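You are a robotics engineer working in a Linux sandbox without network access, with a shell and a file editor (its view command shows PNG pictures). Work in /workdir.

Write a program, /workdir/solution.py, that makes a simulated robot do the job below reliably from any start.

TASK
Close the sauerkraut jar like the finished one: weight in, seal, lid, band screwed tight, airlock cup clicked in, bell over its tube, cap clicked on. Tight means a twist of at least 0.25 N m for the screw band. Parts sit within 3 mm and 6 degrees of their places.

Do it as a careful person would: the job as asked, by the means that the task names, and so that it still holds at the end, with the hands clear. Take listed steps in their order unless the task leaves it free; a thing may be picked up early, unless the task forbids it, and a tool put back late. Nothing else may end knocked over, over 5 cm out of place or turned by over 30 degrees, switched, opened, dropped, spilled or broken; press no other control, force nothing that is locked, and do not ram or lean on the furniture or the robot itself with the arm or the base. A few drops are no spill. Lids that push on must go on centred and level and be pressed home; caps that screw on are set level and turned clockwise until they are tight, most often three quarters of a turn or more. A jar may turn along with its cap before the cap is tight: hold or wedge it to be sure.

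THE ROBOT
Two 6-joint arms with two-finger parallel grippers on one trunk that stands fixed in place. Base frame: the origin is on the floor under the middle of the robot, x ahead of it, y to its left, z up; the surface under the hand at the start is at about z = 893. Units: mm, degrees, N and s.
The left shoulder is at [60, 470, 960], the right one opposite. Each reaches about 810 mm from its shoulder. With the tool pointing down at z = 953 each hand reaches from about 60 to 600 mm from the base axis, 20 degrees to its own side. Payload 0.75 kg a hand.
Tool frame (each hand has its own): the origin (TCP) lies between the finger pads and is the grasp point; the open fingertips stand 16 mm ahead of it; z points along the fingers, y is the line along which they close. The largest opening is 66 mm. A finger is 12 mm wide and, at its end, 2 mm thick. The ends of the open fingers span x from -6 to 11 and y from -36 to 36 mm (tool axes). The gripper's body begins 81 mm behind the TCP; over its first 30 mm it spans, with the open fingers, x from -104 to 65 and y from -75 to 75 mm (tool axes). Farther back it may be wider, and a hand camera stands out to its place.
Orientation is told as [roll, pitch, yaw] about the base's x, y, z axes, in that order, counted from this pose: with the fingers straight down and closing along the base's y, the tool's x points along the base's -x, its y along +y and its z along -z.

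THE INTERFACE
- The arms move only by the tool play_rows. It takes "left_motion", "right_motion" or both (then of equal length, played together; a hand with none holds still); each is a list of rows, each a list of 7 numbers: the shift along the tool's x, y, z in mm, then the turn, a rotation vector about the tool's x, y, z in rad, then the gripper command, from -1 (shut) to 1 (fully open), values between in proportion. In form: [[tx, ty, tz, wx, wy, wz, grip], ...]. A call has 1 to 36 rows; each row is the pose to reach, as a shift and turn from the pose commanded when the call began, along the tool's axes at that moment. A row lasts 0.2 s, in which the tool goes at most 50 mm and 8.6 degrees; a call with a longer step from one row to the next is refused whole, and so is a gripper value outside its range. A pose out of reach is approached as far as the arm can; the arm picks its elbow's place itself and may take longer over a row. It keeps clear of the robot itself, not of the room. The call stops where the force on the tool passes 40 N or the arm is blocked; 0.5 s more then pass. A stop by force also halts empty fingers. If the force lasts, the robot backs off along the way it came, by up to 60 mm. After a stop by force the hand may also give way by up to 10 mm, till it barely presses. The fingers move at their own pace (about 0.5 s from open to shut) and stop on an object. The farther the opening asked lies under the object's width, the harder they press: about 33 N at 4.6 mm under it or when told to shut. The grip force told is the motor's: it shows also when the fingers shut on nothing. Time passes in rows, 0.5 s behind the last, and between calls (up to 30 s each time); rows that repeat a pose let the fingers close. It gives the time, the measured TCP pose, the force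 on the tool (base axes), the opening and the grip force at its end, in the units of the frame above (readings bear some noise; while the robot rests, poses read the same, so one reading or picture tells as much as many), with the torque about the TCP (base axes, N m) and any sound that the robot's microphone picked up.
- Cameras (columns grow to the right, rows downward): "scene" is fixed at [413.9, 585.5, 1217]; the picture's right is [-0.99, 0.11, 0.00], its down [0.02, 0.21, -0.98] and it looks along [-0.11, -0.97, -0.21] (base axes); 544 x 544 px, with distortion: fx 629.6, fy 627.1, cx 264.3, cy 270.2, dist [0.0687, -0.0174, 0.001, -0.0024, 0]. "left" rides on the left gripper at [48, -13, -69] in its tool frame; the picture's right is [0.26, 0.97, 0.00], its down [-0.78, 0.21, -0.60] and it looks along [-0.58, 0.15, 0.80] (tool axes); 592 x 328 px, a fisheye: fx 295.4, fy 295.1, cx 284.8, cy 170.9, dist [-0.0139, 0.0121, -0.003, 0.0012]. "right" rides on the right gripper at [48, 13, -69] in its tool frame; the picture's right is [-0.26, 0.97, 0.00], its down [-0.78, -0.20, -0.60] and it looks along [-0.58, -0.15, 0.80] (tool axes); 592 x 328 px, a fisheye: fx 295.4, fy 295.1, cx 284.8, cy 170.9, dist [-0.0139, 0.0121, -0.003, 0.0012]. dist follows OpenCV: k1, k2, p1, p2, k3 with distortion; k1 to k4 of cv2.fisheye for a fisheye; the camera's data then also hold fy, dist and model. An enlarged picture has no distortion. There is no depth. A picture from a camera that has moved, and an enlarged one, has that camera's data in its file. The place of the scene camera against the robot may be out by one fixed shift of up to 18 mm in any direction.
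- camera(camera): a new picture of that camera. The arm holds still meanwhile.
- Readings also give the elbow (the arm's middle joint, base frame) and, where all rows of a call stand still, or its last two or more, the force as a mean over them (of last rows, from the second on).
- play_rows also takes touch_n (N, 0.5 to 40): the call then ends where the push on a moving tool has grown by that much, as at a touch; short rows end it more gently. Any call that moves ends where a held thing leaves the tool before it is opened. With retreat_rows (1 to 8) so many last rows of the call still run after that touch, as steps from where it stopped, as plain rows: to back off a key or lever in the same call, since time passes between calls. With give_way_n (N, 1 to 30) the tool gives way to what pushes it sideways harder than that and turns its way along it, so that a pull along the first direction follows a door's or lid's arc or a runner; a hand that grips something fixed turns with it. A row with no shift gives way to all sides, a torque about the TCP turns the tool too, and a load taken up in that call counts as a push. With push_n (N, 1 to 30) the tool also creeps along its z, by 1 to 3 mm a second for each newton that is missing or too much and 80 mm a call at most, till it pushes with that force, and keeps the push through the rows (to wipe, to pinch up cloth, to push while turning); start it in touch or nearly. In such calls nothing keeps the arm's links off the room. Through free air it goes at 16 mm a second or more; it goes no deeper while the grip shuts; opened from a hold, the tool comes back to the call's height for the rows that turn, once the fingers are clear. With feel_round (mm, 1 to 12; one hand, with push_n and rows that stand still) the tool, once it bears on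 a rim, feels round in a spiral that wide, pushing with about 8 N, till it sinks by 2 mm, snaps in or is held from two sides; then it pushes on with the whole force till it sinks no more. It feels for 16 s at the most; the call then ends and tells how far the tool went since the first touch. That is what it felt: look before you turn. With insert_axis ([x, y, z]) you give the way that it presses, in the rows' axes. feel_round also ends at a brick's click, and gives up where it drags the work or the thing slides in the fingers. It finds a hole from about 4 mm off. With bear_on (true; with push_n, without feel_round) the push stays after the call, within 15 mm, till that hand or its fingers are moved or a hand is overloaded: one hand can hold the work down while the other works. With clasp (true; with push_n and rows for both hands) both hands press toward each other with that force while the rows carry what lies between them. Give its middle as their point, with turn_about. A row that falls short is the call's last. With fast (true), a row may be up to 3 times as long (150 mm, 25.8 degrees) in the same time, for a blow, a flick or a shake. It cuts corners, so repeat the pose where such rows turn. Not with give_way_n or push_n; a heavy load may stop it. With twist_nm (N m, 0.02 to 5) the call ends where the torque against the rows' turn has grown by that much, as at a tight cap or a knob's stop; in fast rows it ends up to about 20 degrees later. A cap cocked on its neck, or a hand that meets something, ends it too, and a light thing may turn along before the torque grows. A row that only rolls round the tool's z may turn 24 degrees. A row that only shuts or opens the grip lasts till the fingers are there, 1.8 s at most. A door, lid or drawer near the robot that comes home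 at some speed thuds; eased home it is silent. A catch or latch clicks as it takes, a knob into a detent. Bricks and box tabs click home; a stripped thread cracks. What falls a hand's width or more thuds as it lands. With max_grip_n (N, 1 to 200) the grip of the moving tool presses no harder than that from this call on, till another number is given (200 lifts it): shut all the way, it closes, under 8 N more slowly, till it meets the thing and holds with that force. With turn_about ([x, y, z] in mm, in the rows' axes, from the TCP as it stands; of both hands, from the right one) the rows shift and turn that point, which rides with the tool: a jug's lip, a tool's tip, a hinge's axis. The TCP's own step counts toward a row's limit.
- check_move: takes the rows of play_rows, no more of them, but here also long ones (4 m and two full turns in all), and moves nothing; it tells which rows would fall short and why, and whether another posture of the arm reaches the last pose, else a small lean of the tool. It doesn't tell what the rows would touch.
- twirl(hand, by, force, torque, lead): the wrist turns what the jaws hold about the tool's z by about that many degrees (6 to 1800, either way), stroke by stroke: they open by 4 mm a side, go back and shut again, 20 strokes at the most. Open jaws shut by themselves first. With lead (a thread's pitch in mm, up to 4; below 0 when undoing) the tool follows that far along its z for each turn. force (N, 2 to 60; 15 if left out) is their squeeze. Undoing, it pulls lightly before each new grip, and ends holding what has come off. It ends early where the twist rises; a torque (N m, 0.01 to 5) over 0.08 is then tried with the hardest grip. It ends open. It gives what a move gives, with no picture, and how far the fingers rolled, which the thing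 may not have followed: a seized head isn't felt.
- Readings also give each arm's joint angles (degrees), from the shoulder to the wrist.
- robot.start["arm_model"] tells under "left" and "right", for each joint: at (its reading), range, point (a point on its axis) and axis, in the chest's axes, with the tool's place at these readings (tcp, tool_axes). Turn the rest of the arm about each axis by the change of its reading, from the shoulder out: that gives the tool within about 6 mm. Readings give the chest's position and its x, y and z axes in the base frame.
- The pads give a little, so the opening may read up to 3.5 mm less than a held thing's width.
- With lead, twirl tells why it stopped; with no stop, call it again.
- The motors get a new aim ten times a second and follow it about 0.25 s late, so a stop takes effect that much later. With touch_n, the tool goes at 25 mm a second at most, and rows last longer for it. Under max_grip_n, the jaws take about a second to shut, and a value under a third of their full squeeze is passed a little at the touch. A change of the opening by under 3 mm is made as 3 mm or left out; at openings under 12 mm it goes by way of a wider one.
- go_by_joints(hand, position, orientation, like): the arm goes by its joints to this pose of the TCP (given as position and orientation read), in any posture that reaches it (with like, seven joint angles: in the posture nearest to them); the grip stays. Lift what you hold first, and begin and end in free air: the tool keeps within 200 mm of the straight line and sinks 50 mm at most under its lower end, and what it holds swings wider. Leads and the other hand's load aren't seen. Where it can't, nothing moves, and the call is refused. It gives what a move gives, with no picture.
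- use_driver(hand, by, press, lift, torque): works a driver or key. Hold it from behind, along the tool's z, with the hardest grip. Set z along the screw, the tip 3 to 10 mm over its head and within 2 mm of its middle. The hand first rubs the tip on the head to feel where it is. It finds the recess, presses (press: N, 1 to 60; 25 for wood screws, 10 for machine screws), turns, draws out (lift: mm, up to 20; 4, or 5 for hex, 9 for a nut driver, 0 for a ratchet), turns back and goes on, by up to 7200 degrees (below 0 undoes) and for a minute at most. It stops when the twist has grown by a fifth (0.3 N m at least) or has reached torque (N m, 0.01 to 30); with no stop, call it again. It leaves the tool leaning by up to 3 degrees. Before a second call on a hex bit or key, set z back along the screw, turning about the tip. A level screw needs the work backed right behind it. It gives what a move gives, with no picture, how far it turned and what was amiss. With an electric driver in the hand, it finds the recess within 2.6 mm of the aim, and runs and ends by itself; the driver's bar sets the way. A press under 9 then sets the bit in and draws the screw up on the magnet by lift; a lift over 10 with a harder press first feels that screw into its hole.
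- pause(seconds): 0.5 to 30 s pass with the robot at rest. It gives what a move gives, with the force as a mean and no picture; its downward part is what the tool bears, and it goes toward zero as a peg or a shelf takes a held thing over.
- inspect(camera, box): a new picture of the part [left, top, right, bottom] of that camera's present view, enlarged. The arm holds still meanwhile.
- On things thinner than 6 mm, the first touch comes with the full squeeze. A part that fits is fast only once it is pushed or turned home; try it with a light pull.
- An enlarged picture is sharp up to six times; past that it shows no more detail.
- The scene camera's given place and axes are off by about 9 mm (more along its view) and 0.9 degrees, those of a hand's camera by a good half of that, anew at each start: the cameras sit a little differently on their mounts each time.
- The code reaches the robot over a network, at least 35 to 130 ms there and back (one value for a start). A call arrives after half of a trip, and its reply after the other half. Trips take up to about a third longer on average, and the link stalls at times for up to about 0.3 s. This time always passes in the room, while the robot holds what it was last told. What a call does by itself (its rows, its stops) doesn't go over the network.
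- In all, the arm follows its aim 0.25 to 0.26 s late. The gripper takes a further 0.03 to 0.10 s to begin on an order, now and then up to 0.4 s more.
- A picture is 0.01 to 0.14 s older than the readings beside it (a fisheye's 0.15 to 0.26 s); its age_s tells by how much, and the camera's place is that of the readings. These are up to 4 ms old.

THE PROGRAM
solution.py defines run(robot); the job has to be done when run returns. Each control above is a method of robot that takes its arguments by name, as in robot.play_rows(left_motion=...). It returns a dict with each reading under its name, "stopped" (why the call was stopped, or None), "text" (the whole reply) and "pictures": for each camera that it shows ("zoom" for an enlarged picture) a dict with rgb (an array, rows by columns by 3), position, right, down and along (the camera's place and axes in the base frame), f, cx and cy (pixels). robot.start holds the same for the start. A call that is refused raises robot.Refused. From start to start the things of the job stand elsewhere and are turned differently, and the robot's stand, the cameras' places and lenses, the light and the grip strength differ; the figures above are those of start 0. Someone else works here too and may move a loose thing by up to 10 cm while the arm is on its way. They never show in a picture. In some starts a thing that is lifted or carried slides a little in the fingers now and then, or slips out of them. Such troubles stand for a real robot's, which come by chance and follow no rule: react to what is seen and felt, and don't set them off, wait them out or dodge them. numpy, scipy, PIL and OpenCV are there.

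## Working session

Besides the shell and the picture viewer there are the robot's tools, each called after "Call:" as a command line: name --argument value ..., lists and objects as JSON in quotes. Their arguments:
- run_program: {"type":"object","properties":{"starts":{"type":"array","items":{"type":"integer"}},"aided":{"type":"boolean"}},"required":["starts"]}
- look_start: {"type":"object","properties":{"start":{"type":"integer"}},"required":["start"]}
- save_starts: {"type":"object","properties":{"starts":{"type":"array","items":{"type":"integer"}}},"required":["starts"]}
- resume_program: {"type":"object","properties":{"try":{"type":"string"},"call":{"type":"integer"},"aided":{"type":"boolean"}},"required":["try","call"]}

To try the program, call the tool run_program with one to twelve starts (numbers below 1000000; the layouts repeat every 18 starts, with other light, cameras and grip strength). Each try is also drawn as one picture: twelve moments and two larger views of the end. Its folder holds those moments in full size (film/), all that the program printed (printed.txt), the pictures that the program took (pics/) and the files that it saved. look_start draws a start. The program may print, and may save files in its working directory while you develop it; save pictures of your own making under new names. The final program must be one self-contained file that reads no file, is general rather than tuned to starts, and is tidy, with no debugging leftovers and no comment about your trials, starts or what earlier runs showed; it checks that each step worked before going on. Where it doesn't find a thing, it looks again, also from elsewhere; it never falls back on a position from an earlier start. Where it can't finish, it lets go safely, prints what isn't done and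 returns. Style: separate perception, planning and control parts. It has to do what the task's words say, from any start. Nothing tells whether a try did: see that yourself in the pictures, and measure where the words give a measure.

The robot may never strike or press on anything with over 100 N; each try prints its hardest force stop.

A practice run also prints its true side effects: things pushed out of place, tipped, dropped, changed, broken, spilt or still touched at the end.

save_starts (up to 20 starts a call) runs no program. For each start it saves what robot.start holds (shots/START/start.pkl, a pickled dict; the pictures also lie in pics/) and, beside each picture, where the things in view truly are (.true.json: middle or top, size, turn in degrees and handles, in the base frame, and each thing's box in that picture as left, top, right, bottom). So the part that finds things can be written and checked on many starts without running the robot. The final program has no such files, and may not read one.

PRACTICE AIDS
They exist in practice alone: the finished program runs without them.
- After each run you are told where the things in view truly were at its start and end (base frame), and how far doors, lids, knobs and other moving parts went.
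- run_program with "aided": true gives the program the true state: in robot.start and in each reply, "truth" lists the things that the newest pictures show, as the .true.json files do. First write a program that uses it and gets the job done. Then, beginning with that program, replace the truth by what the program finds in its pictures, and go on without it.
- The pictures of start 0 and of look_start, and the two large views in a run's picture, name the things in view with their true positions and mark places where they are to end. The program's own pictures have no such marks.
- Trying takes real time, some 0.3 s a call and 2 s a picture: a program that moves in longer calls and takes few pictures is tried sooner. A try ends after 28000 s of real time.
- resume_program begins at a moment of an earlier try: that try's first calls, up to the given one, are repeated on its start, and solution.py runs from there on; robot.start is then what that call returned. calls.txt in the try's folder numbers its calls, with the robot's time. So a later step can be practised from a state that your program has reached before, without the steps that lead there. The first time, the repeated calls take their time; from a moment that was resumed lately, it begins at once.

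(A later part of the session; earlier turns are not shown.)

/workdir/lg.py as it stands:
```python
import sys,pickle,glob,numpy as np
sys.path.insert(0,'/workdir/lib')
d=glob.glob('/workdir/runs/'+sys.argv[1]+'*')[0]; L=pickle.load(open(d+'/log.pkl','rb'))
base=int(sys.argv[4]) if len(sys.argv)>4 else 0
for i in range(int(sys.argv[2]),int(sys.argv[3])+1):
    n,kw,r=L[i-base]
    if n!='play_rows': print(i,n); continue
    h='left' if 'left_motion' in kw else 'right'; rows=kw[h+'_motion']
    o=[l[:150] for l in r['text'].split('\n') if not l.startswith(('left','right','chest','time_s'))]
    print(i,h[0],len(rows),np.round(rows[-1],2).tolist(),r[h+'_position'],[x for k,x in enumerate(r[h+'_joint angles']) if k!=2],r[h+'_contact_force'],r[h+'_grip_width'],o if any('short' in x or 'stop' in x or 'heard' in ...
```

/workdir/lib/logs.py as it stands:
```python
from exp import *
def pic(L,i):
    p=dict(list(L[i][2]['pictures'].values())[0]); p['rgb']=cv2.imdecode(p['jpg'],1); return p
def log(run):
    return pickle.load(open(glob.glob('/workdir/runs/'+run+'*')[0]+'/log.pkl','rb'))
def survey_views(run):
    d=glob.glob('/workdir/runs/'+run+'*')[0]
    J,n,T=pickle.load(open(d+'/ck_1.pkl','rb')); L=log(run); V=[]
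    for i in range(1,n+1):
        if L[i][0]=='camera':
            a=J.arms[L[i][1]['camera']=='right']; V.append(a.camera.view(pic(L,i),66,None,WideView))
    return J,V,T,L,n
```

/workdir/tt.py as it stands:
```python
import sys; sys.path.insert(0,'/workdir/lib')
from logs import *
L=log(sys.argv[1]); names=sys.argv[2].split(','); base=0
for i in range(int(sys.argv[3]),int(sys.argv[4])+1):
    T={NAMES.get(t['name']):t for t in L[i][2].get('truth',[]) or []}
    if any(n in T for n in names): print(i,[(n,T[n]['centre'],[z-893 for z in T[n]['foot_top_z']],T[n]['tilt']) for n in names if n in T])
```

```bash
cd /workdir; cat src/e_control.py; cat src/b_models.py
```

```text
# ================================================================ control

class Trouble(Exception):
    """A step did not go as planned."""


class Slack:
    """How far each joint stays behind its command: a sag, plus friction against its last motion."""
    FRICTION = np.array([0.2, 0.65, 0.5, 0.25, 0.33, 0.25])

    def __init__(self):
        self.state = np.c_[np.zeros(6), self.FRICTION]
        self.cov = np.array([np.diag([0.4, 0.3 * f]) ** 2 for f in self.FRICTION])

    def doubt(self, degrees):
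        self.cov[:, 0, 0] += degrees ** 2

    def learn(self, lag, ways, moved):
        """Take in the lag after a move; only joints that slid tell anything."""
        for i in np.flatnonzero(ways * moved > 0.12):
            rate = np.array([1.0, ways[i]])
            gain = self.cov[i] @ rate / (rate @ self.cov[i] @ rate + 0.11 ** 2)
            self.state[i] += gain * (lag[i] - rate @ self.state[i])
            self.cov[i] -= np.outer(gain, rate @ self.cov[i])
        self.state[:, 1] = np.clip(self.state[:, 1], 0.3 * self.FRICTION, 2 * self.FRICTION)

    def lead(self, ways):
        return self.state[:, 0] + ways * self.state[:, 1]


class Link:
    """The robot's controls, with a count of the snaps that its microphone has heard."""

    def __init__(self, robot):
        self.robot, self.start, self.snaps = robot, robot.start, 0

    def call(self, control, **arguments):
        try:
            reply = getattr(self.robot, control)(**arguments)
        except self.robot.Refused as refusal:
            raise Trouble("the robot refused a call: %s" % refusal) from refusal
        self.snaps += any(line.startswith("heard") and ("snap" in line or "click" in line) for line in reply["text"].splitlines())
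        return reply


class Arm:
    """Moves one arm in true (calibrated) coordinates."""
    ROWS = 36
    STIFFNESS = np.array([43.0, 255.0, 230.0, 40.0, 55.0, 10.0])  # N m per radian

    def __init__(self, link, hand):
        self.link, self.hand, self.reply = link, hand, link.start
        self.kinematics = Kinematics(link.start, hand)
        self.camera = Camera(link.start, hand, self.kinematics)
        self.command, self.slack, self.adrift = read_pose(link.start, hand), Slack(), False
        self.opening, self.load, self.held, self.grasp = FULL_OPENING, None, None, None
        self.side = 1 if hand == "left" else -1

    def reading(self, name):
        return self.reply[f"{self.hand}_{name}"]

    @property
    def angles(self):
        return self.kinematics.solve(read_pose(self.reply, self.hand))[0] + self.camera.offsets

    @property
    def pose(self):
        return self.kinematics.pose(self.angles)

    @property
    def width(self):
        return self.reading("grip_width")

    def send(self, poses, **options):
        """Play poses of the robot's own reckoning as rows. Returns why it stopped, or None."""
        grip = float(np.clip(2 * self.opening / FULL_OPENING - 1, -1, 1))
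        for first in range(0, len(poses), self.ROWS):
            part, back = poses[first:first + self.ROWS], self.command.inverse()
            rows = [[*step.p.tolist(), *turn_of(step.R).tolist(), grip] for step in (back @ pose for pose in part)]
            self.reply = self.link.call("play_rows", **{self.hand + "_motion": rows}, **options)
            self.command = part[-1]
            if self.reply["stopped"]:
                # The robot's aim is now somewhere near the place it has got to; the next free move tells where.
                self.command, self.adrift = read_pose(self.reply, self.hand), True
                return self.reply["stopped"]
        return None

    def follow(self, path, urge=0.0, free=False):
        """Go through a list of joint angles, leading each joint by its slack. Returns why it stopped, or None.

        A path is free if it ends with hand and load touching nothing."""
        start = last = self.angles
        ways, turned_at, aims = np.zeros(6), start.copy(), []
        for angles in path:
            new = np.where(np.abs(angles - last) > 0.03, np.sign(angles - last), ways)
            turned_at = np.where(new != ways, last, turned_at)
            last = np.where(np.abs(angles - last) > 0.03, angles, last)
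            ways = new
            aims.append(angles - self.camera.offsets + self.slack.lead(ways) + urge)
        lead = self.slack.lead(ways) + urge
        aims += [aims[-1], aims[-1], path[-1] - self.camera.offsets + self.slack.lead(0.3 * ways)]
        poses = [self.command]
        for aim in aims:
            poses += steps(poses[-1], self.kinematics.pose(aim), 45, 8)
        stopped = self.send(poses[1:])
        self.slack.doubt(min(0.3, 0.02 + 0.01 * np.abs(self.angles - start).max()))
        distance, angle = self.pose.gap(self.kinematics.pose(path[-1]))
        if not stopped and (distance > 25 or angle > 10):
            self.command, self.adrift = read_pose(self.reply, self.hand), True
            return "off its course"
        if self.adrift and not stopped and (free or not self.load and self.opening > self.width - 1):
            self.command = self.kinematics.pose(self.angles - self.camera.offsets + self.slack.lead(0.3 * ways))
            self.adrift = False
        elif not stopped and not self.adrift:
            self.slack.learn(path[-1] + lead - self.angles, ways, self.angles - turned_at)
        return stopped

    def slide(self, *goals, speed):
        """Go straight to each of these poses, by at most speed mm a row."""
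        poses = [self.pose]
        for goal in goals:
            poses += steps(poses[-1], goal, speed, min(6, 0.6 * speed))
        return self.follow([self.kinematics.solve(pose)[0] for pose in poses[1:]])

    def settle(self, goal, point=FINGERTIPS, tolerance=0.7, tries=5, height=1.0):
        """Nudge the joints till a point of the tool is where the goal has it. Returns the miss (mm).

        A miss in height counts by the given share. A joint that sticks is urged on harder each time."""
        weights, urge = np.array([1, 1, height, 0.5, 0.5, 0.5]), np.zeros(6)
        for attempt in range(tries + 1):
            pose, before = self.pose, self.angles
            miss = weights * np.r_[goal.apply(point) - pose.apply(point), np.degrees(turn_of(goal.R @ pose.R.T))]
            if attempt == tries or np.linalg.norm(miss[:3]) < tolerance and np.linalg.norm(miss[3:]) < 0.75:
                return float(np.linalg.norm(miss[:3]))
            change = joint_nudge(weights[:, None] * self.kinematics.rates(before, point), miss)
            urge *= urge * change > 0
            self.follow([before + change], urge)
            trace("nudge", *np.r_[change, urge, self.angles - before])
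            stuck = (self.angles - before) * np.sign(change) < 0.06
            urge = np.clip(stuck * (urge + np.clip(change, -0.35, 0.35)), -0.7, 0.7)

    def bear(self, rest, force, point, rows=4):
        """From a command at rest, wind up the joints' springs so that a point of the tool bears with a force."""
        torques = np.degrees(self.kinematics.rates(self.angles, point)[:3].T @ force) / 1000
        start, goal = self.kinematics.solve(self.command)[0], self.kinematics.solve(rest)[0] + np.degrees(torques / self.STIFFNESS)
        rows = max(rows, int(np.abs(goal - start).max() / 3))
        return self.send([self.kinematics.pose(start + (goal - start) * k / rows) for k in range(1, rows + 1)])

    def roll(self, degrees, step, lead=0.0, **options):
        """Turn the tool about itself, clockwise as seen from behind, and follow a thread with this lead (mm)."""
        turns = np.linspace(0, degrees, int(np.ceil(abs(degrees) / step)) + 1)[1:]
        return self.send([self.command @ Pose((0, 0, lead * by / 360), spin(UP, by)) for by in turns], **options)

    def grip(self, opening, **options):
        self.opening = opening
        self.send([self.command] * 2, **options)

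    def look(self, points):
        """An enlarged picture of the space round these points."""
        picture = self.link.call("inspect", camera=self.hand, box=self.camera.box(self.pose, points))["pictures"]["zoom"]
        return self.camera.view(picture, self.width, self.load)

    def look_at(self, body, margin):
        return self.look(body.middle() + (body.hull() - body.middle()) * (1.1 + margin / body.radius))

    def look_round(self):
        """The camera's whole picture."""
        picture = self.link.call("camera", camera=self.hand)["pictures"][self.hand]
        view = self.camera.view(picture, self.width, self.load, WideView)
        cast = view.cast()
        if cast is not None:
            self.camera.casts.append(cast)
            view.white = self.camera.white()
        return view


def steps(start, goal, shift, angle):
    """Evenly spaced poses from one pose to another, the first left out."""
    distance, turned = start.gap(goal)
    count = int(max(1, np.ceil(distance / shift), np.ceil(turned / angle)))
    return [start.toward(goal, k / count) for k in range(1, count + 1)]


def joint_nudge(rates, miss):
    """Small joint changes that take out a miss, by as few joints as will do: each one that moves adds its own error."""
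    best = (miss @ miss, np.zeros(6))
    for code in range(1, 64):
        used = [i for i in range(6) if code >> i & 1]
        change = np.zeros(6)
        change[used] = np.linalg.solve(rates[:, used].T @ rates[:, used] + 0.05 * np.eye(len(used)), rates[:, used].T @ miss)
        cost = np.sum((rates @ change - miss) ** 2) + 0.08 ** 2 * np.sum(rates[:, used] ** 2)
        if cost < best[0]:
            best = (cost, change)
    return best[1]


# ================================================================ what the things look like

SHAPES = {
    "weight": [Shape([(0, 0), (17.7, 0), (20.5, 3), (20.5, 10), (6, 10), (7.5, 24), (6, 26), (0, 26)], "mint")],
    "seal": [Shape([(18.35, 0), (19.5, 0), (21.5, 3), (21.5, 7), (27, 7), (27, 9.5), (18.35, 9.5)], "red")],
    "lid": [Shape([(5.25, 0), (15, 0), (17.5, 3), (17.5, 5), (27, 5), (27, 8), (10.9, 8), (10.9, 22), (6.7, 22),
                   (5.25, 20.5)], ["white"] * 6 + ["black"] * 4)],
    "band": [Shape([(29.2, 0), (31.1, 0), (31.1, 19), (21, 19), (21, 17), (29.2, 17)], "gold")],
    "cup": [Shape([(0, 0), (3.3, 0), (5, 4), (5, 15.1), (14.8, 15.1), (17, 19), (17, 65), (14.8, 65), (14.8, 19), (5, 19),
                   (5, 52.5), (0, 52.5)], "ice", clear=True)],
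    "bell": [Shape([(0, 0), (10.45, 0), (10.45, 28), (9, 31), (0, 31)], "yellow")],
    "cap": [Shape([(0, 0), (19.9, 0), (19.9, 9.8), (18.8, 12), (0, 12)], "blue")],
    "stand": [Shape([(6, 0), (24, 0), (24, 21), (6, 21)], "wood")],
    "jar": [Shape([(0, 0), (31, 0), (34.7, 4), (34.7, 70.5), (27.2, 91), (0, 91)], "kraut"),
            Shape([(22.25, 91), (27, 91), (27, 125), (22.25, 125)], "glass", clear=True)],
}

# The height of each part's foot over the table in the closed jar.
SEATS = {"weight": 91.0, "seal": 118.0, "lid": 122.5, "band": 113.5, "cup": 129.3, "bell": 153.0, "cap": 185.0}
# The same for parts that are set on but not yet screwed or pressed home.
RESTS = {**SEATS, "seal": 123.0, "band": 119.0, "cup": 130.3, "cap": 186.0}
# Parts that fit so closely that they may have to be pushed down.
SNUG = ("seal", "lid")
# How far aside (mm) and askew (degrees) a part that is set on may appear and still be in its place.
SEAT_PLAY = {"weight": (6, 10), "seal": (4.5, 12), "lid": (4.5, 12), "band": (4.5, 7), "cup": (4.5, 7), "bell": (8, 14),
             "cap": (4.5, 7)}
# Through the cup's wall the bell has no colour.
SUNK_BELL = [Shape(SHAPES["bell"][0].corners, "glass")]
SHAPES["finished jar"] = [Shape(SHAPES["jar"][0].corners, "purple"), SHAPES["jar"][1]] + [
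    SHAPES[name][0].raised(SEATS[name]) for name in ("lid", "band", "cup", "cap")]

# hue range (degrees), saturation range, value range
COLOURS = {
    "red": ((-14, 16), (0.45, 1), (0.08, 1)),
    "mint": ((115, 175), (0.14, 0.6), (0.12, 1)),
    "blue": ((205, 232), (0.45, 1), (0.12, 1)),
    "yellow": ((36, 58), (0.55, 1), (0.25, 1)),
    "gold": ((28, 54), (0.5, 1), (0.08, 1)),
    "wood": ((18, 40), (0.33, 0.7), (0.2, 1)),
    "kraut": ((48, 75), (0.25, 0.8), (0.15, 1)),
    "purple": ((305, 345), (0.4, 1), (0.05, 1)),
    "ice": ((170, 230), (0.07, 0.4), (0.25, 1)),
    "black": (None, (0, 0.5), (0, 0.27)),
    "white": (None, (0, 0.2), (0.4, 1)),
    "glass": (None, (0, 1), (0, 1)),
    "table": (None, (0, 0.2), (0.42, 1)),
    "coloured": (None, (0.36, 1), (0.2, 1)),
}

# The patch of colour that gives each thing away: colour, height of its middle, radius.
PATCHES = {"weight": ("mint", 12, 21), "seal": ("red", 7, 28), "cap": ("blue", 9, 21), "band": ("gold", 13, 33),
           "bell": ("yellow", 17, 13), "lid": ("black", 16, 12), "stand": ("wood", 14, 26), "jar": ("kraut", 55, 38),
           "cup": ("ice", 17, 22), "finished jar": ("purple", 45, 36)}

# One finger in the tool's frame, y counted outward from its pad.
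FINGER_OUTLINE = np.array([(13.7, 14.2, -12), (7.9, 1.05, 17.4), (8.0, 0, 16), (-1.65, -0.1, 15.8), (-12.7, 3, -15)])
FINGER_BLOCK = np.array([(8.2, 0, 16), (-1.8, 0, 16), (8.2, 2, 16), (-1.8, 2, 16), (25, 6, -52), (-31, 6, -52),
                         (30, 27, -45), (-35, 27, -45), (30, 27, -80), (-35, 27, -80), (30, 7, -80), (-35, 7, -80)])
FINGERTIPS = np.array([3.2, 0.0, 16.0])
PAD = np.array([3.0, 0.0, 12.0])
FULL_OPENING = 66.0


def both_fingers(points, opening):
    """Finger points on either side of the tool."""
    return [(points + (0, opening / 2, 0)) * (1, side, 1) for side in (1, -1)]


def box_points(x, y, z, spacing=16):
    """Points on the faces of a box."""
    sides = [np.linspace(low, high, int(np.ceil((high - low) / spacing)) + 1) for low, high in (x, y, z)]
    grid = np.stack(np.meshgrid(*sides), -1).reshape(-1, 3)
    return grid[np.any((grid == grid.min(0)) | (grid == grid.max(0)), axis=1)]


# The gripper behind its fingers: rail, camera, bracket and motor.
HAND_POINTS = np.concatenate([
    box_points((-27, 29), (-75, 75), (-111, -81)), box_points((36, 66), (-27, 27), (-95, -66)),
    box_points((-104, -30), (-24, 24), (-125, -95)), box_points((-118, -60), (-24, 24), (-145, -108), 24),
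    box_points((-35, 35), (-35, 35), (-230, -111), 24)])
FINGER_POINTS = np.concatenate([
    box_points((-1.8 - 0.38 * d, 8.2 + 0.24 * d), (0.1 * d, 1.5 + 0.44 * min(d, 58)), (16 - d, 16 - d), 12)
    for d in (0, 6, 13, 21, 30, 40, 52, 65, 80)])

# The waffle iron, from the middle of its handle with x to the front: body, dial and handle.
HANDLE_HEIGHT = 88.0
HANDLE_LINE = np.array([(0, y) for y in range(-38, 39, 2)] + [(x, y) for x in range(-34, -7, 2) for y in (-46, 46)]
                       + [(-2.5, -43.5), (-2.5, 43.5)])
WAFFLE_IRON = [box_points(*sides, 500) for sides in (
    ((-230, -40), (-108, 108), (0, 108)), ((-40, -24), (-72, -44), (22, 50)), ((-7, 7), (-52, 52), (81, 95)),
    ((-40, 0), (-52, -40), (81, 95)), ((-40, 0), (40, 52), (81, 95)))]
```

```bash
cd /workdir; grep -B1 -A2 "wedged" runs/*/out.txt | cut -c1-200 | head -60; echo; grep -h "lowered weight" runs/04*/out.txt runs/03[5-9]*/out.txt | cut -c1-100 | head -70
```

```text
runs/040_start22/out.txt-[115] lowered weight 93.5 [-0.26  0.1  -0.3 ] 0.16
runs/040_start22/out.txt:[117] wedged 18.0 21.3
runs/040_start22/out.txt-[121] seat weight [-0.57 -1.37 -0.08] 0.16 0.84 0.85 153
runs/040_start22/out.txt-[121] CHECKPOINT 2 121
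--
runs/044_start40/out.txt-[128] lowered weight 93.5 [-0.92 -0.16 -1.21] 0.4
runs/044_start40/out.txt:[130] wedged 18.0 21.3
runs/044_start40/out.txt-[134] seat weight [-3.51  0.74 10.05] 24.83 0.51 0.36 186
runs/044_start40/out.txt-[136] aim jar [0.08 0.18 0.86] tilt 0.27 sup 0.95 0.83 315 [0.04 0.03 0.19]

[138] lowered weight 92.5 [-0.33  0.51  0.02] 2.14
[115] lowered weight 93.5 [-0.26  0.1  -0.3 ] 0.16
[111] lowered weight 97.0 [ 0.29 -0.82 -0.12] 0.2
[119] lowered weight 105.0 [-1.07  0.61  2.76] 0.14
[121] lowered weight 101.0 [ 0.8  -0.29  3.1 ] 0.54
[121] lowered weight 104.0 [ 0.37 -0.17 -1.79] 0.26
[120] lowered weight 102.0 [-0.85 -0.15 -0.55] 0.2
[125] lowered weight 99.5 [-0.86 -0.7  -0.13] 0.07
[129] lowered weight 92.5 [ 0.01 -0.72 -0.33] 0.52
[126] lowered weight 102.5 [-0.4   0.1   1.86] 0.22
[117] lowered weight 103.0 [-0.54 -0.26  0.13] 0.21
[128] lowered weight 93.5 [-0.92 -0.16 -1.21] 0.4
[115] lowered weight 102.5 [-0.34 -0.77  3.44] 0.45
[116] lowered weight 100.5 [-0.98  0.38  0.53] 0.21
[117] lowered weight 94.0 [-1.26  0.18 -0.42] 0.61
[117] lowered weight 93.5 [-1.08 -0.73 -0.27] 0.1
[119] lowered weight 101.5 [-0.4  -0.13 -0.3 ] 0.29
[122] lowered weight 101.0 [-0.92  0.04 -0.51] 0.05
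```

```bash
cd /workdir; grep -v "^\[[0-9]*\] sight\|mount" runs/044_start43/out.txt | sed -n '/CHECKPOINT 4/,$p' | head -60 | cut -c1-230; cat runs/044_start43/nudges.txt | head -5
```

```text
[229] CHECKPOINT 4 229
[229] TIME 321.2 94.2 wall 467.07 cpu 54.08 table 893.38
[229]   ERR jar [-3.35  5.69  0.68] [0. 0. 1.] tilt 0
[229]   TRUE lid [0. 1.] z [122. 145.] tilt 0 yaw -155.0
[229] grasp band 5.1 left 18.0
[232] aim band [ 0.68 -0.68 -0.88] tilt 0.09 sup 0.85 0.86 292 [0.1  0.05 0.14]
[234] aim band [ 0.59 -0.29 -0.53] tilt 0.13 sup 0.85 0.88 330 [0.07 0.04 0.1 ]
[245] grip 0.67 60.8 23.0
[247] load band [-0.02  0.36 -0.1 ] turned 0.12 sup 0.69 0.8 248 w 60.8
[249] aim jar [-0.01  0.98 -0.3 ] tilt 0.27 sup 0.6 0.67 68 [0.41 0.22 0.48]
[251] load band [ 0. -0.  0.] turned 0.05 sup 0.71 0.79 247 w 60.8
[253] aim jar [ 0.23 -0.32 -0.7 ] tilt 0.5 sup 0.7 0.67 142 [0.06 0.06 0.14]
[259] lined up band [-0.11 -0.02 -0.41]
[260] load band [ 0.01 -0.04  0.01] turned 0.3 sup 0.66 0.76 247 w 60.8
[264] load band [-0.28  0.07 -0.14] turned 0.41 sup 0.65 0.72 246 w 60.8
[264] lowered band 119.93 [ 0.21  1.05 -0.32] 0.26
[269] seat band [0.64 1.33 5.37] 0.15 0.83 0.87 234
[269] screwing 35.42 left [-28.28  26.97   0.21] 90.0 14.0
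[273] aim jar [ 1.77  1.13 -0.14] tilt 0.42 sup 0.57 0.39 181 [0.18 0.14 0.19]
[276] neck 52.2 29.8
[284] EVENT play_rows ['heard: thud'] None
[297] neck 52.2 29.6
[299] aim jar [-2.33  1.08 -0.68] tilt 0.45 sup 0.08 0.31 187 [0.2  0.19 0.44]
[300] aim jar [-2.55  1.27 -1.37] tilt 0.37 sup 0.07 0.3 136 [0.29 0.28 0.68]
[301] presence jar 0.26
[304] PRINT band screwed tight: the jar is not where it was
[314] examine left jar [442.5  147.5  947.71] [443.35 142.22 887.91] [-0.  0.  1.] 0.12 0.26 92
[317] examine left jar [442.5  147.5  947.71] [441.63 139.32 887.46] [0. 0. 1.] 0.06 0.27 81
[349] examine left jar [442.5  142.5  947.71] [443.7  142.64 888.26] [-0. -0.  1.] 0.1 0.25 87
[352] examine left jar [442.5  142.5  947.71] [443.4  139.   886.73] [-0.  0.  1.] 0.05 0.27 75
[352] PRINT band screwed tight: the jar is nowhere to be seen
[361] examine left jar [437.5  157.5  947.71] [443.59 142.47 888.31] [-0. -0.  1.] 0.08 0.26 91
[364] examine left jar [437.5  157.5  947.71] [443.48 138.82 887.05] [0. 0. 1.] 0.03 0.29 71
[396] examine left jar [447.5  142.5  947.71] [443.65 142.64 887.59] [-0. -0.  1.] 0.13 0.26 89
[399] examine left jar [447.5  142.5  947.71] [443.03 139.1  886.57] [-0.  0.  1.] 0.05 0.26 75
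[399] PRINT band screwed tight: the jar is nowhere to be seen
[408] examine left jar [437.5  157.5  947.71] [443.58 142.18 888.61] [-0. -0.  1.] 0.05 0.25 91
[411] examine left jar [437.5  157.5  947.71] [443.54 138.62 886.55] [-0.  0.  1.] 0.04 0.28 71
[443] examine left jar [447.5  142.5  947.71] [443.74 143.02 887.65] [-0.  0.  1.] 0.13 0.26 88
[446] examine left jar [447.5  142.5  947.71] [442.99 139.   886.53] [-0.  0.  1.] 0.05 0.26 76
[446] PRINT band screwed tight: the jar is nowhere to be seen
[455] examine left jar [437.5  157.5  947.71] [443.63 142.47 888.21] [-0. -0.  1.] 0.07 0.27 91
[458] examine left jar [437.5  157.5  947.71] [443.44 138.66 886.74] [0. 0. 1.] 0.04 0.28 71
[490] examine left jar [447.5  142.5  947.71] [443.64 142.65 887.16] [-0.  0.  1.] 0.13 0.25 88
[493] examine left jar [447.5  142.5  947.71] [443.22 139.1  886.85] [-0.  0.  1.] 0.05 0.25 76
[493] PRINT band screwed tight: the jar is nowhere to be seen
[502] examine left jar [437.5  157.5  947.71] [443.77 142.49 889.07] [-0. -0.  1.] 0.06 0.26 91
[505] examine left jar [437.5  157.5  947.71] [443.35 139.08 886.74] [0. 0. 1.] 0.04 0.27 71
[537] examine left jar [442.5  142.5  947.71] [443.43 142.79 887.71] [-0.  0.  1.] 0.11 0.27 87
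[540] examine left jar [442.5  142.5  947.71] [443.3  139.11 886.81] [0. 0. 1.] 0.04 0.26 75
[540] PRINT band screwed tight: the jar is nowhere to be seen
[549] examine left jar [437.5  157.5  947.71] [443.63 142.49 888.46] [-0. -0.  1.] 0.08 0.26 90
[552] examine left jar [437.5  157.5  947.71] [443.63 138.68 886.68] [0. 0. 1.] 0.04 0.3 71
[584] examine left jar [442.5  142.5  947.71] [443.85 142.62 887.71] [-0. -0.  1.] 0.09 0.26 88
[587] examine left jar [442.5  142.5  947.71] [442.27 139.72 886.07] [0. 0. 1.] 0.05 0.28 75
[587] PRINT band screwed tight: the jar is nowhere to be seen
[596] examine left jar [437.5  157.5  947.71] [444.03 142.6  888.3 ] [-0. -0.  1.] 0.07 0.26 91
[599] examine left jar [437.5  157.5  947.71] [443.37 138.93 886.73] [0. 0. 1.] 0.04 0.26 73
[631] examine left jar [447.5  142.5  947.71] [443.43 142.37 887.84] [-0. -0.  1.] 0.13 0.27 88
[634] examine left jar [447.5  142.5  947.71] [443.19 139.11 886.63] [-0.  0.  1.] 0.05 0.26 75
91 0.0 0.0 -0.47 -0.091 0.77 0.145 0.0 0.0 0.0 0.0 0.0 0.0 -0.003 0.033 -0.543 -0.007 0.919 0.055
93 0.0 0.0 0.39 -0.286 -0.544 0.119 0.0 0.0 0.0 0.0 0.0 0.0 -0.03 0.045 0.392 0.102 -0.628 -0.131
94 0.0 0.0 0.0 -0.263 0.0 0.144 0.0 0.0 0.0 -0.286 -0.0 0.119 -0.011 0.008 -0.093 -0.06 0.079 -0.049
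105 0.0 0.167 0.0 -0.098 -0.149 0.161 0.0 0.0 0.0 0.0 0.0 0.0 -0.011 -0.005 0.0 0.013 -0.295 -0.022
106 0.0 0.171 0.0 0.0 0.145 0.0 0.0 0.167 0.0 -0.0 -0.0 0.0 -0.004 0.028 -0.323 -0.007 0.495 0.011
```

```bash
cd /workdir; python3 lg.py 044_start43 268 300; python3 tt.py 044_start43 band,jar,lid 268 300
```

```text
268 l 2 [0.0, 0.0, 0.0, 0.0, 0.0, 0.0, 1.0] [453.4, 124.7, 1088.9] [40.8, 20.0, 59.7, 1.2, 79.9, -1.2] [0.8, 0.5, -1.7] 65.9 
269 inspect
270 l 16 [296.18, 48.87, -188.69, -0.07, 0.32, -0.37, 1.0] [229.4, 394.9, 1162.2] [22.3, -30.8, 98.5, 1.6, 109.4, 2.2] [-0.5, -1.7, -0.5] 65.9 
271 r 36 [-325.47, 294.55, 147.46, -0.09, -1.58, -0.23, 1.0] [396.4, 2.7, 1028.1] [64.7, 21.7, 107.3, -136.6, 48.1, 146.0] [0.9, 1.5, 2.9] 65.9 
272 r 8 [31.86, 4.1, 77.58, 0.0, -0.02, 0.01, 1.0] [458.5, 48.8, 988.1] [60.2, 36.7, 89.5, -140.3, 43.7, 147.4] [-2.9, -6.1, 1.9] 65.9 
273 inspect
274 r 10 [-9.71, 11.99, 45.68, -0.02, -0.0, 0.02, 1.0] [486.8, 86.3, 996.1] [59.2, 43.5, 74.6, -136.6, 36.5, 142.3] [-4.5, -7.1, 0.4] 65.9 
275 r 4 [-2.81, -1.02, 0.67, 0.01, -0.0, 0.0, 1.0] [488.9, 85.4, 997.7] [59.2, 43.5, 74.1, -135.0, 36.4, 140.8] [-2.8, -5.1, 1.7] 65.9 
276 r 2 [0.0, 0.0, 0.0, 0.0, 0.0, 0.0, -1.0] [488.8, 85.8, 997.9] [59.1, 43.5, 74.1, -135.4, 36.4, 141.1] [-1.3, -1.3, 2.0] 52.2 
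277 r 6 [-14.3, 0.69, 0.1, -0.0, 0.0, 0.0, -1.0] [489.3, 86.3, 998.0] [59.2, 43.3, 73.6, -133.3, 35.3, 139.0] [1.6, 2.3, -5.6] 52.2 
278 r 4 [-7.0, -0.22, -0.77, 0.0, -0.01, 0.0, -1.0] [489.3, 86.6, 998.2] [59.2, 43.3, 73.6, -133.3, 35.1, 138.9] [-1.2, -1.7, -5.8] 52.2 
279 r 4 [0.06, -0.1, 0.17, 0.0, 0.0, 0.0, -1.0] [489.8, 87.3, 998.3] [59.1, 43.3, 73.5, -133.3, 34.7, 138.8] [1.2, 1.1, -7.0] 52.2 
280 r 4 [0.86, 0.01, -0.48, -0.01, 0.01, -0.0, -1.0] [489.1, 86.6, 998.3] [59.1, 43.0, 73.8, -133.3, 34.5, 138.8] [-0.1, 0.7, -6.5] 52.2 
281 r 4 [-9.13, -0.16, -0.27, -0.0, -0.01, 0.01, -1.0] [489.1, 86.4, 998.3] [59.1, 42.9, 73.8, -132.9, 34.3, 138.6] [4.1, 7.8, -10.1] 52.2 
282 r 4 [-0.04, 0.07, -0.1, 0.0, 0.0, 0.0, -1.0] [488.9, 86.7, 998.5] [59.1, 42.8, 73.8, -132.6, 34.0, 138.2] [2.7, 4.6, -10.3] 52.2 
283 r 7 [4.36, 37.91, -7.87, -0.06, -0.01, -0.0, -1.0] [462.4, 109.7, 1011.4] [61.8, 42.7, 72.7, -134.6, 34.4, 140.0] [1.4, 3.8, -4.3] 52.2 
284 r 7 [15.21, 1.19, -0.94, -0.0, 0.0, -0.0, -1.0] [461.5, 110.0, 1011.5] [61.9, 43.3, 72.8, -136.4, 36.0, 141.6] [-2.8, -3.9, 1.6] 52.2 ['heard: thud']
285 r 4 [5.21, 0.04, 0.98, -0.01, 0.01, -0.0, -1.0] [462.6, 111.7, 1011.5] [61.7, 43.3, 72.4, -136.7, 35.1, 141.6] [-3.2, -3.3, 2.5] 52.2 
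286 r 4 [-0.19, -0.17, -0.88, -0.01, 0.02, 0.0, -1.0] [462.8, 111.5, 1011.7] [61.5, 42.8, 72.6, -136.6, 33.6, 141.4] [2.4, 5.4, 2.9] 52.2 
287 r 4 [5.09, -0.26, 0.37, -0.01, -0.0, -0.01, -1.0] [462.7, 111.2, 1011.7] [61.3, 42.9, 72.9, -138.1, 34.1, 142.9] [0.6, 0.0, 5.7] 52.2 
288 r 4 [0.5, 0.29, -0.31, 0.02, -0.02, 0.01, -1.0] [462.7, 110.6, 1011.3] [61.8, 43.4, 72.6, -136.8, 35.9, 141.8] [1.7, 2.9, 5.4] 52.2 
289 r 4 [2.7, 0.79, -0.93, -0.01, 0.03, 0.0, -1.0] [462.7, 110.8, 1011.6] [61.6, 42.9, 72.6, -135.6, 34.1, 140.6] [3.0, 3.3, 6.1] 52.2 
290 r 2 [0.0, 0.0, 0.0, 0.0, 0.0, 0.0, 1.0] [460.7, 111.2, 1003.7] [61.7, 43.1, 73.1, -135.6, 33.8, 140.9] [1.3, 1.5, 1.6] 65.9 
291 r 4 [1.41, -2.79, 2.48, 0.01, -0.03, -0.0, 1.0] [461.9, 110.8, 989.1] [61.8, 44.7, 73.1, -136.5, 35.2, 141.7] [-1.6, -5.3, -0.4] 65.9 
292 r 4 [-4.76, 0.33, -1.52, 0.0, -0.03, -0.0, 1.0] [462.1, 110.6, 998.7] [61.8, 44.7, 73.1, -139.2, 37.5, 144.2] [1.3, 2.4, -0.7] 65.9 
293 r 4 [0.66, -0.3, 0.16, 0.0, 0.0, 0.0, 1.0] [462.1, 110.6, 998.3] [61.8, 44.7, 73.2, -139.2, 37.5, 144.2] [1.6, 4.4, 0.2] 65.9 
294 r 4 [-1.08, 0.36, 0.94, 0.0, 0.0, 0.0, 1.0] [462.3, 110.2, 995.8] [61.8, 44.7, 73.2, -138.2, 37.0, 143.7] [-3.7, -5.9, 1.4] 65.9 
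295 r 4 [-0.27, -0.48, 0.12, 0.0, 0.0, -0.0, 1.0] [462.8, 110.6, 996.9] [61.8, 44.7, 73.0, -138.1, 36.9, 143.4] [-0.4, -2.7, 0.3] 65.9 
296 r 4 [-0.31, -0.05, -0.21, 0.0, -0.0, -0.0, 1.0] [462.7, 110.3, 998.0] [61.8, 44.7, 72.9, -138.2, 37.2, 143.1] [-3.3, -6.4, 2.2] 65.9 
297 r 2 [0.0, 0.0, 0.0, 0.0, 0.0, 0.0, -1.0] [462.4, 111.1, 998.2] [61.8, 44.7, 72.9, -138.6, 37.1, 143.4] [-1.3, -2.6, 1.0] 52.2 
298 l 23 [-289.55, -167.52, 116.18, -0.04, 0.01, -2.44, 1.0] [445.8, 130.9, 1060.8] [41.0, 36.4, 35.2, 0.9, 107.5, 160.0] [-12.1, 10.7, -7.3] 65.9 
299 inspect
300 inspect
268 [('band', [474.0, 112.0, 1022.0], [119.0, 138.0], 0), ('jar', [474.0, 112.0, 955.0], [0.0, 125.0], 0), ('lid', [474.0, 112.0, 1027.0], [122.0, 145.0], 0)]
269 [('band', [474.0, 112.0, 1022.0], [119.0, 138.0], 0), ('jar', [474.0, 112.0, 955.0], [0.0, 125.0], 0), ('lid', [474.0, 112.0, 1027.0], [122.0, 145.0], 0)]
270 [('band', [474.0, 112.0, 1022.0], [119.0, 138.0], 0), ('jar', [474.0, 112.0, 955.0], [0.0, 125.0], 0), ('lid', [474.0, 112.0, 1027.0], [122.0, 145.0], 0)]
271 [('band', [474.0, 112.0, 1022.0], [119.0, 138.0], 0), ('jar', [474.0, 112.0, 955.0], [0.0, 125.0], 0), ('lid', [474.0, 112.0, 1027.0], [122.0, 145.0], 0)]
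272 [('band', [474.0, 112.0, 1022.0], [119.0, 138.0], 0), ('jar', [474.0, 112.0, 955.0], [0.0, 125.0], 0), ('lid', [474.0, 112.0, 1027.0], [122.0, 145.0], 0)]
273 [('band', [474.0, 112.0, 1022.0], [119.0, 138.0], 0), ('jar', [474.0, 112.0, 955.0], [0.0, 125.0], 0), ('lid', [474.0, 112.0, 1027.0], [122.0, 145.0], 0)]
274 [('band', [474.0, 112.0, 1022.0], [119.0, 138.0], 0), ('jar', [474.0, 112.0, 955.0], [0.0, 125.0], 0), ('lid', [474.0, 112.0, 1027.0], [122.0, 145.0], 0)]
275 [('band', [474.0, 112.0, 1022.0], [119.0, 138.0], 0), ('jar', [474.0, 112.0, 955.0], [0.0, 125.0], 0), ('lid', [474.0, 112.0, 1027.0], [122.0, 145.0], 0)]
276 [('band', [474.0, 112.0, 1022.0], [119.0, 139.0], 0), ('jar', [474.0, 112.0, 956.0], [0.0, 125.0], 0), ('lid', [474.0, 112.0, 1027.0], [123.0, 145.0], 0)]
277 [('band', [474.0, 113.0, 1022.0], [119.0, 139.0], 0), ('jar', [474.0, 113.0, 956.0], [0.0, 126.0], 0), ('lid', [474.0, 113.0, 1027.0], [122.0, 145.0], 0)]
278 [('band', [474.0, 113.0, 1022.0], [120.0, 139.0], 1), ('jar', [474.0, 113.0, 956.0], [0.0, 126.0], 1), ('lid', [474.0, 113.0, 1027.0], [123.0, 145.0], 1)]
279 [('band', [475.0, 114.0, 1022.0], [119.0, 139.0], 1), ('jar', [474.0, 113.0, 956.0], [0.0, 126.0], 1), ('lid', [475.0, 113.0, 1027.0], [122.0, 145.0], 1)]
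280 [('band', [474.0, 113.0, 1022.0], [119.0, 140.0], 1), ('jar', [473.0, 112.0, 956.0], [0.0, 126.0], 1), ('lid', [474.0, 113.0, 1027.0], [122.0, 146.0], 1)]
281 [('band', [474.0, 113.0, 1023.0], [119.0, 140.0], 1), ('jar', [473.0, 112.0, 956.0], [0.0, 126.0], 1), ('lid', [474.0, 113.0, 1027.0], [122.0, 146.0], 1)]
282 [('band', [474.0, 113.0, 1023.0], [119.0, 140.0], 1), ('jar', [473.0, 112.0, 956.0], [0.0, 127.0], 1), ('lid', [474.0, 113.0, 1027.0], [122.0, 146.0], 1)]
283 [('band', [446.0, 137.0, 1025.0], [121.0, 143.0], 2), ('jar', [446.0, 135.0, 956.0], [0.0, 125.0], 0), ('lid', [445.0, 136.0, 1027.0], [123.0, 145.0], 0)]
284 [('band', [493.0, -98.0, 908.0], [2.0, 28.0], 175), ('jar', [445.0, 136.0, 956.0], [0.0, 125.0], 0), ('lid', [444.0, 137.0, 1027.0], [122.0, 145.0], 0)]
285 [('band', [505.0, -96.0, 902.0], [0.0, 19.0], 180), ('jar', [446.0, 137.0, 956.0], [0.0, 125.0], 0), ('lid', [445.0, 138.0, 1027.0], [123.0, 145.0], 0)]
286 [('band', [505.0, -96.0, 902.0], [0.0, 19.0], 180), ('jar', [446.0, 137.0, 956.0], [0.0, 125.0], 0), ('lid', [445.0, 138.0, 1027.0], [123.0, 145.0], 0)]
287 [('band', [505.0, -96.0, 902.0], [0.0, 19.0], 180), ('jar', [446.0, 137.0, 955.0], [0.0, 125.0], 0), ('lid', [445.0, 138.0, 1027.0], [122.0, 145.0], 0)]
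288 [('band', [505.0, -96.0, 902.0], [0.0, 19.0], 180), ('jar', [446.0, 137.0, 955.0], [0.0, 125.0], 0), ('lid', [445.0, 137.0, 1027.0], [122.0, 145.0], 0)]
289 [('band', [505.0, -96.0, 902.0], [0.0, 19.0], 180), ('jar', [446.0, 137.0, 955.0], [0.0, 125.0], 0), ('lid', [445.0, 137.0, 1027.0], [122.0, 145.0], 0)]
290 [('band', [505.0, -96.0, 902.0], [0.0, 19.0], 180), ('jar', [446.0, 137.0, 955.0], [0.0, 125.0], 0), ('lid', [445.0, 137.0, 1027.0], [122.0, 145.0], 0)]
291 [('band', [505.0, -96.0, 902.0], [0.0, 19.0], 180), ('jar', [446.0, 137.0, 955.0], [0.0, 125.0], 0), ('lid', [445.0, 137.0, 1027.0], [122.0, 145.0], 0)]
292 [('band', [505.0, -96.0, 902.0], [0.0, 19.0], 180), ('jar', [446.0, 137.0, 955.0], [0.0, 125.0], 0), ('lid', [445.0, 137.0, 1027.0], [122.0, 145.0], 0)]
293 [('band', [505.0, -96.0, 902.0], [0.0, 19.0], 180), ('jar', [446.0, 137.0, 955.0], [0.0, 125.0], 0), ('lid', [445.0, 137.0, 1027.0], [122.0, 145.0], 0)]
294 [('band', [505.0, -96.0, 902.0], [0.0, 19.0], 180), ('jar', [446.0, 137.0, 955.0], [0.0, 125.0], 0), ('lid', [445.0, 137.0, 1027.0], [122.0, 145.0], 0)]
295 [('band', [505.0, -96.0, 902.0], [0.0, 19.0], 180), ('jar', [446.0, 137.0, 955.0], [0.0, 125.0], 0), ('lid', [445.0, 137.0, 1027.0], [122.0, 145.0], 0)]
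296 [('band', [505.0, -96.0, 902.0], [0.0, 19.0], 180), ('jar', [446.0, 137.0, 955.0], [0.0, 125.0], 0), ('lid', [445.0, 137.0, 1027.0], [122.0, 145.0], 0)]
297 [('band', [505.0, -96.0, 902.0], [0.0, 19.0], 180), ('jar', [446.0, 137.0, 956.0], [0.0, 125.0], 0), ('lid', [445.0, 138.0, 1027.0], [122.0, 145.0], 0)]
298 [('band', [505.0, -96.0, 902.0], [0.0, 19.0], 180), ('jar', [446.0, 137.0, 956.0], [0.0, 125.0], 0), ('lid', [445.0, 138.0, 1027.0], [122.0, 145.0], 0)]
299 [('band', [505.0, -96.0, 902.0], [0.0, 19.0], 180), ('jar', [446.0, 137.0, 956.0], [0.0, 125.0], 0), ('lid', [445.0, 138.0, 1027.0], [122.0, 145.0], 0)]
300 [('band', [505.0, -96.0, 902.0], [0.0, 19.0], 180), ('jar', [446.0, 137.0, 956.0], [0.0, 125.0], 0), ('lid', [445.0, 138.0, 1027.0], [123.0, 145.0], 0)]
```

View /workdir/runs/044_start43/film.png

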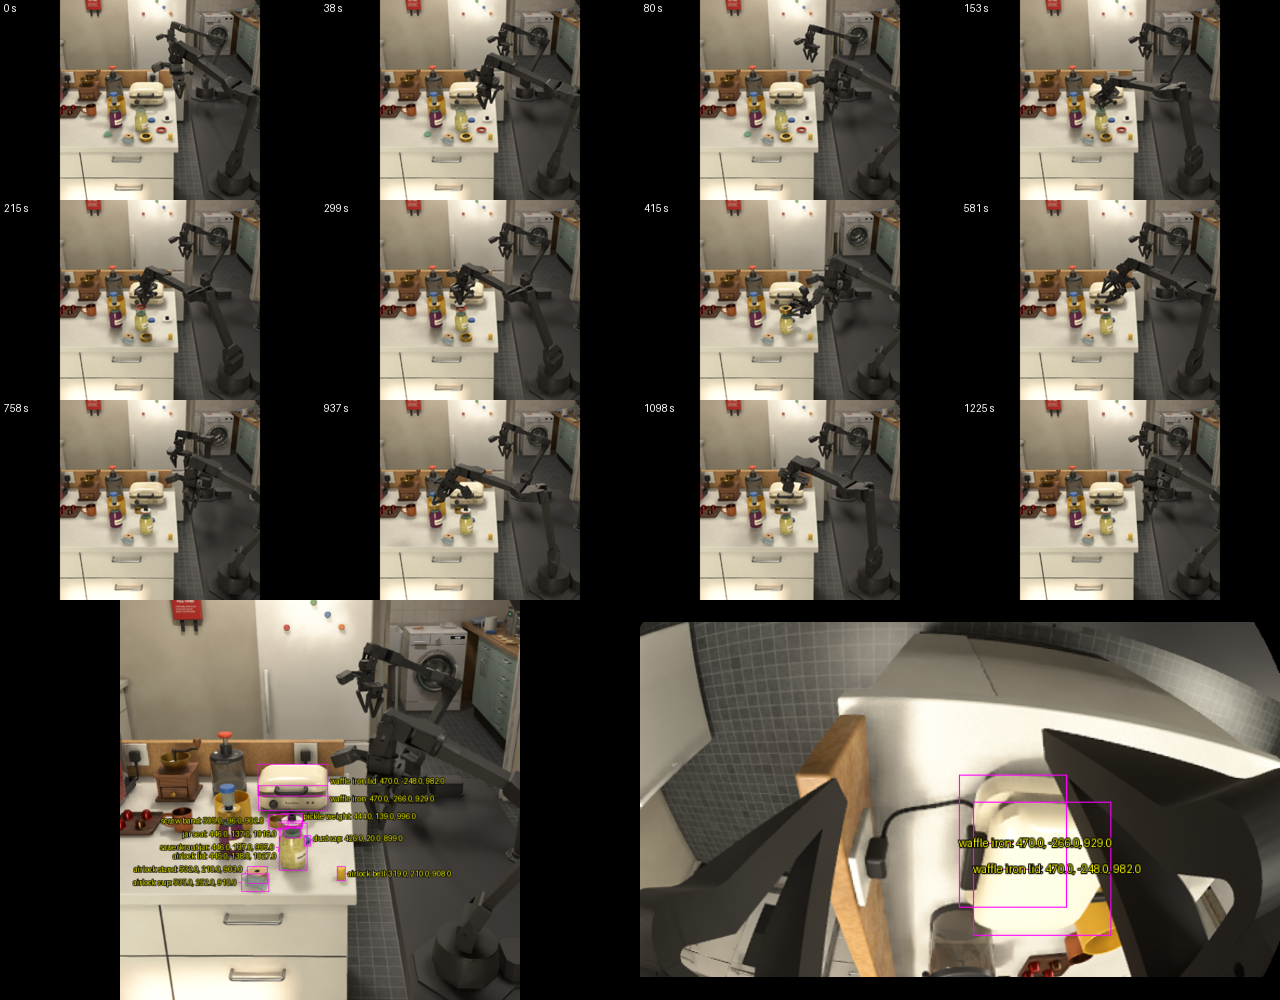

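```bash
cd /workdir; grep -H "screwing" runs/03[5-9]*/out.txt runs/04*/out.txt | cut -c1-120; cat lib/logs.py
```

```text
runs/038_start10/out.txt:[256] screwing 31.95 left [-42.46  19.74   0.01] 90.0 14.0
runs/038_start3/out.txt:[249] screwing 18.49 left [0. 0. 0.] 90.0 0.0
runs/038_start8/out.txt:[284] screwing 33.83 left [-55.85   7.78  -0.21] 90.0 14.0
runs/038_start9/out.txt:[250] screwing 35.59 left [-53.53  10.33   0.08] 90.0 14.0
runs/040_start20/out.txt:[294] screwing 35.41 left [-30.29   2.92  -0.02] 90.0 14.0
runs/040_start22/out.txt:[253] screwing 31.79 left [-22.15   8.35   0.07] 90.0 14.0
runs/040_start24/out.txt:[371] screwing 33.23 right [-41.01  -7.06  -0.04] 90.0 14.0
runs/040_start25/out.txt:[243] screwing 35.33 left [-28.16  17.83  -0.16] 90.0 14.0
runs/040_start29/out.txt:[269] screwing 29.91 left [-31.22  11.08   0.1 ] 90.0 14.0
runs/040_start35/out.txt:[258] screwing 35.81 right [ -43.23 -109.47    0.11] 90.0 14.0
runs/044_start30/out.txt:[252] screwing 34.37 left [-67.05  70.68   0.39] 90.0 14.0
runs/044_start30/out.txt:[299] screwing 15.78 left [0. 0. 0.] 90.0 0.0
runs/044_start31/out.txt:[264] screwing 18.97 left [0. 0. 0.] 90.0 0.0
runs/044_start32/out.txt:[255] screwing 28.58 left [-15.13  11.72  -0.36] 90.0 14.0
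runs/044_start33/out.txt:[247] screwing 68.53 right [-49.93 -13.31  -0.21] 72.0 14.0
runs/044_start33/out.txt:[264] screwing 66.23 right [-41.4  -33.47  -0.18] 72.0 14.0
runs/044_start33/out.txt:[315] screwing 27.28 right [0. 0. 0.] 90.0 0.0
runs/044_start33/out.txt:[325] screwing 28.0 right [0. 0. 0.] 90.0 0.0
runs/044_start34/out.txt:[258] screwing 35.08 right [-68.6  -76.71  -0.18] 90.0 14.0
runs/044_start43/out.txt:[269] screwing 35.42 left [-28.28  26.97   0.21] 90.0 14.0
runs/044_start78/out.txt:[316] screwing 33.62 right [-46.52 -11.44   0.84] 90.0 14.0
from exp import *
def pic(L,i):
    p=dict(list(L[i][2]['pictures'].values())[0]); p['rgb']=cv2.imdecode(p['jpg'],1); return p
def log(run):
    return pickle.load(open(glob.glob('/workdir/runs/'+run+'*')[0]+'/log.pkl','rb'))
def survey_views(run):
    d=glob.glob('/workdir/runs/'+run+'*')[0]
    J,n,T=pickle.load(open(d+'/ck_1.pkl','rb')); L=log(run); V=[]
    for i in range(1,n+1):
        if L[i][0]=='camera':
            a=J.arms[L[i][1]['camera']=='right']; V.append(a.camera.view(pic(L,i),66,None,WideView))
    return J,V,T,L,n
```

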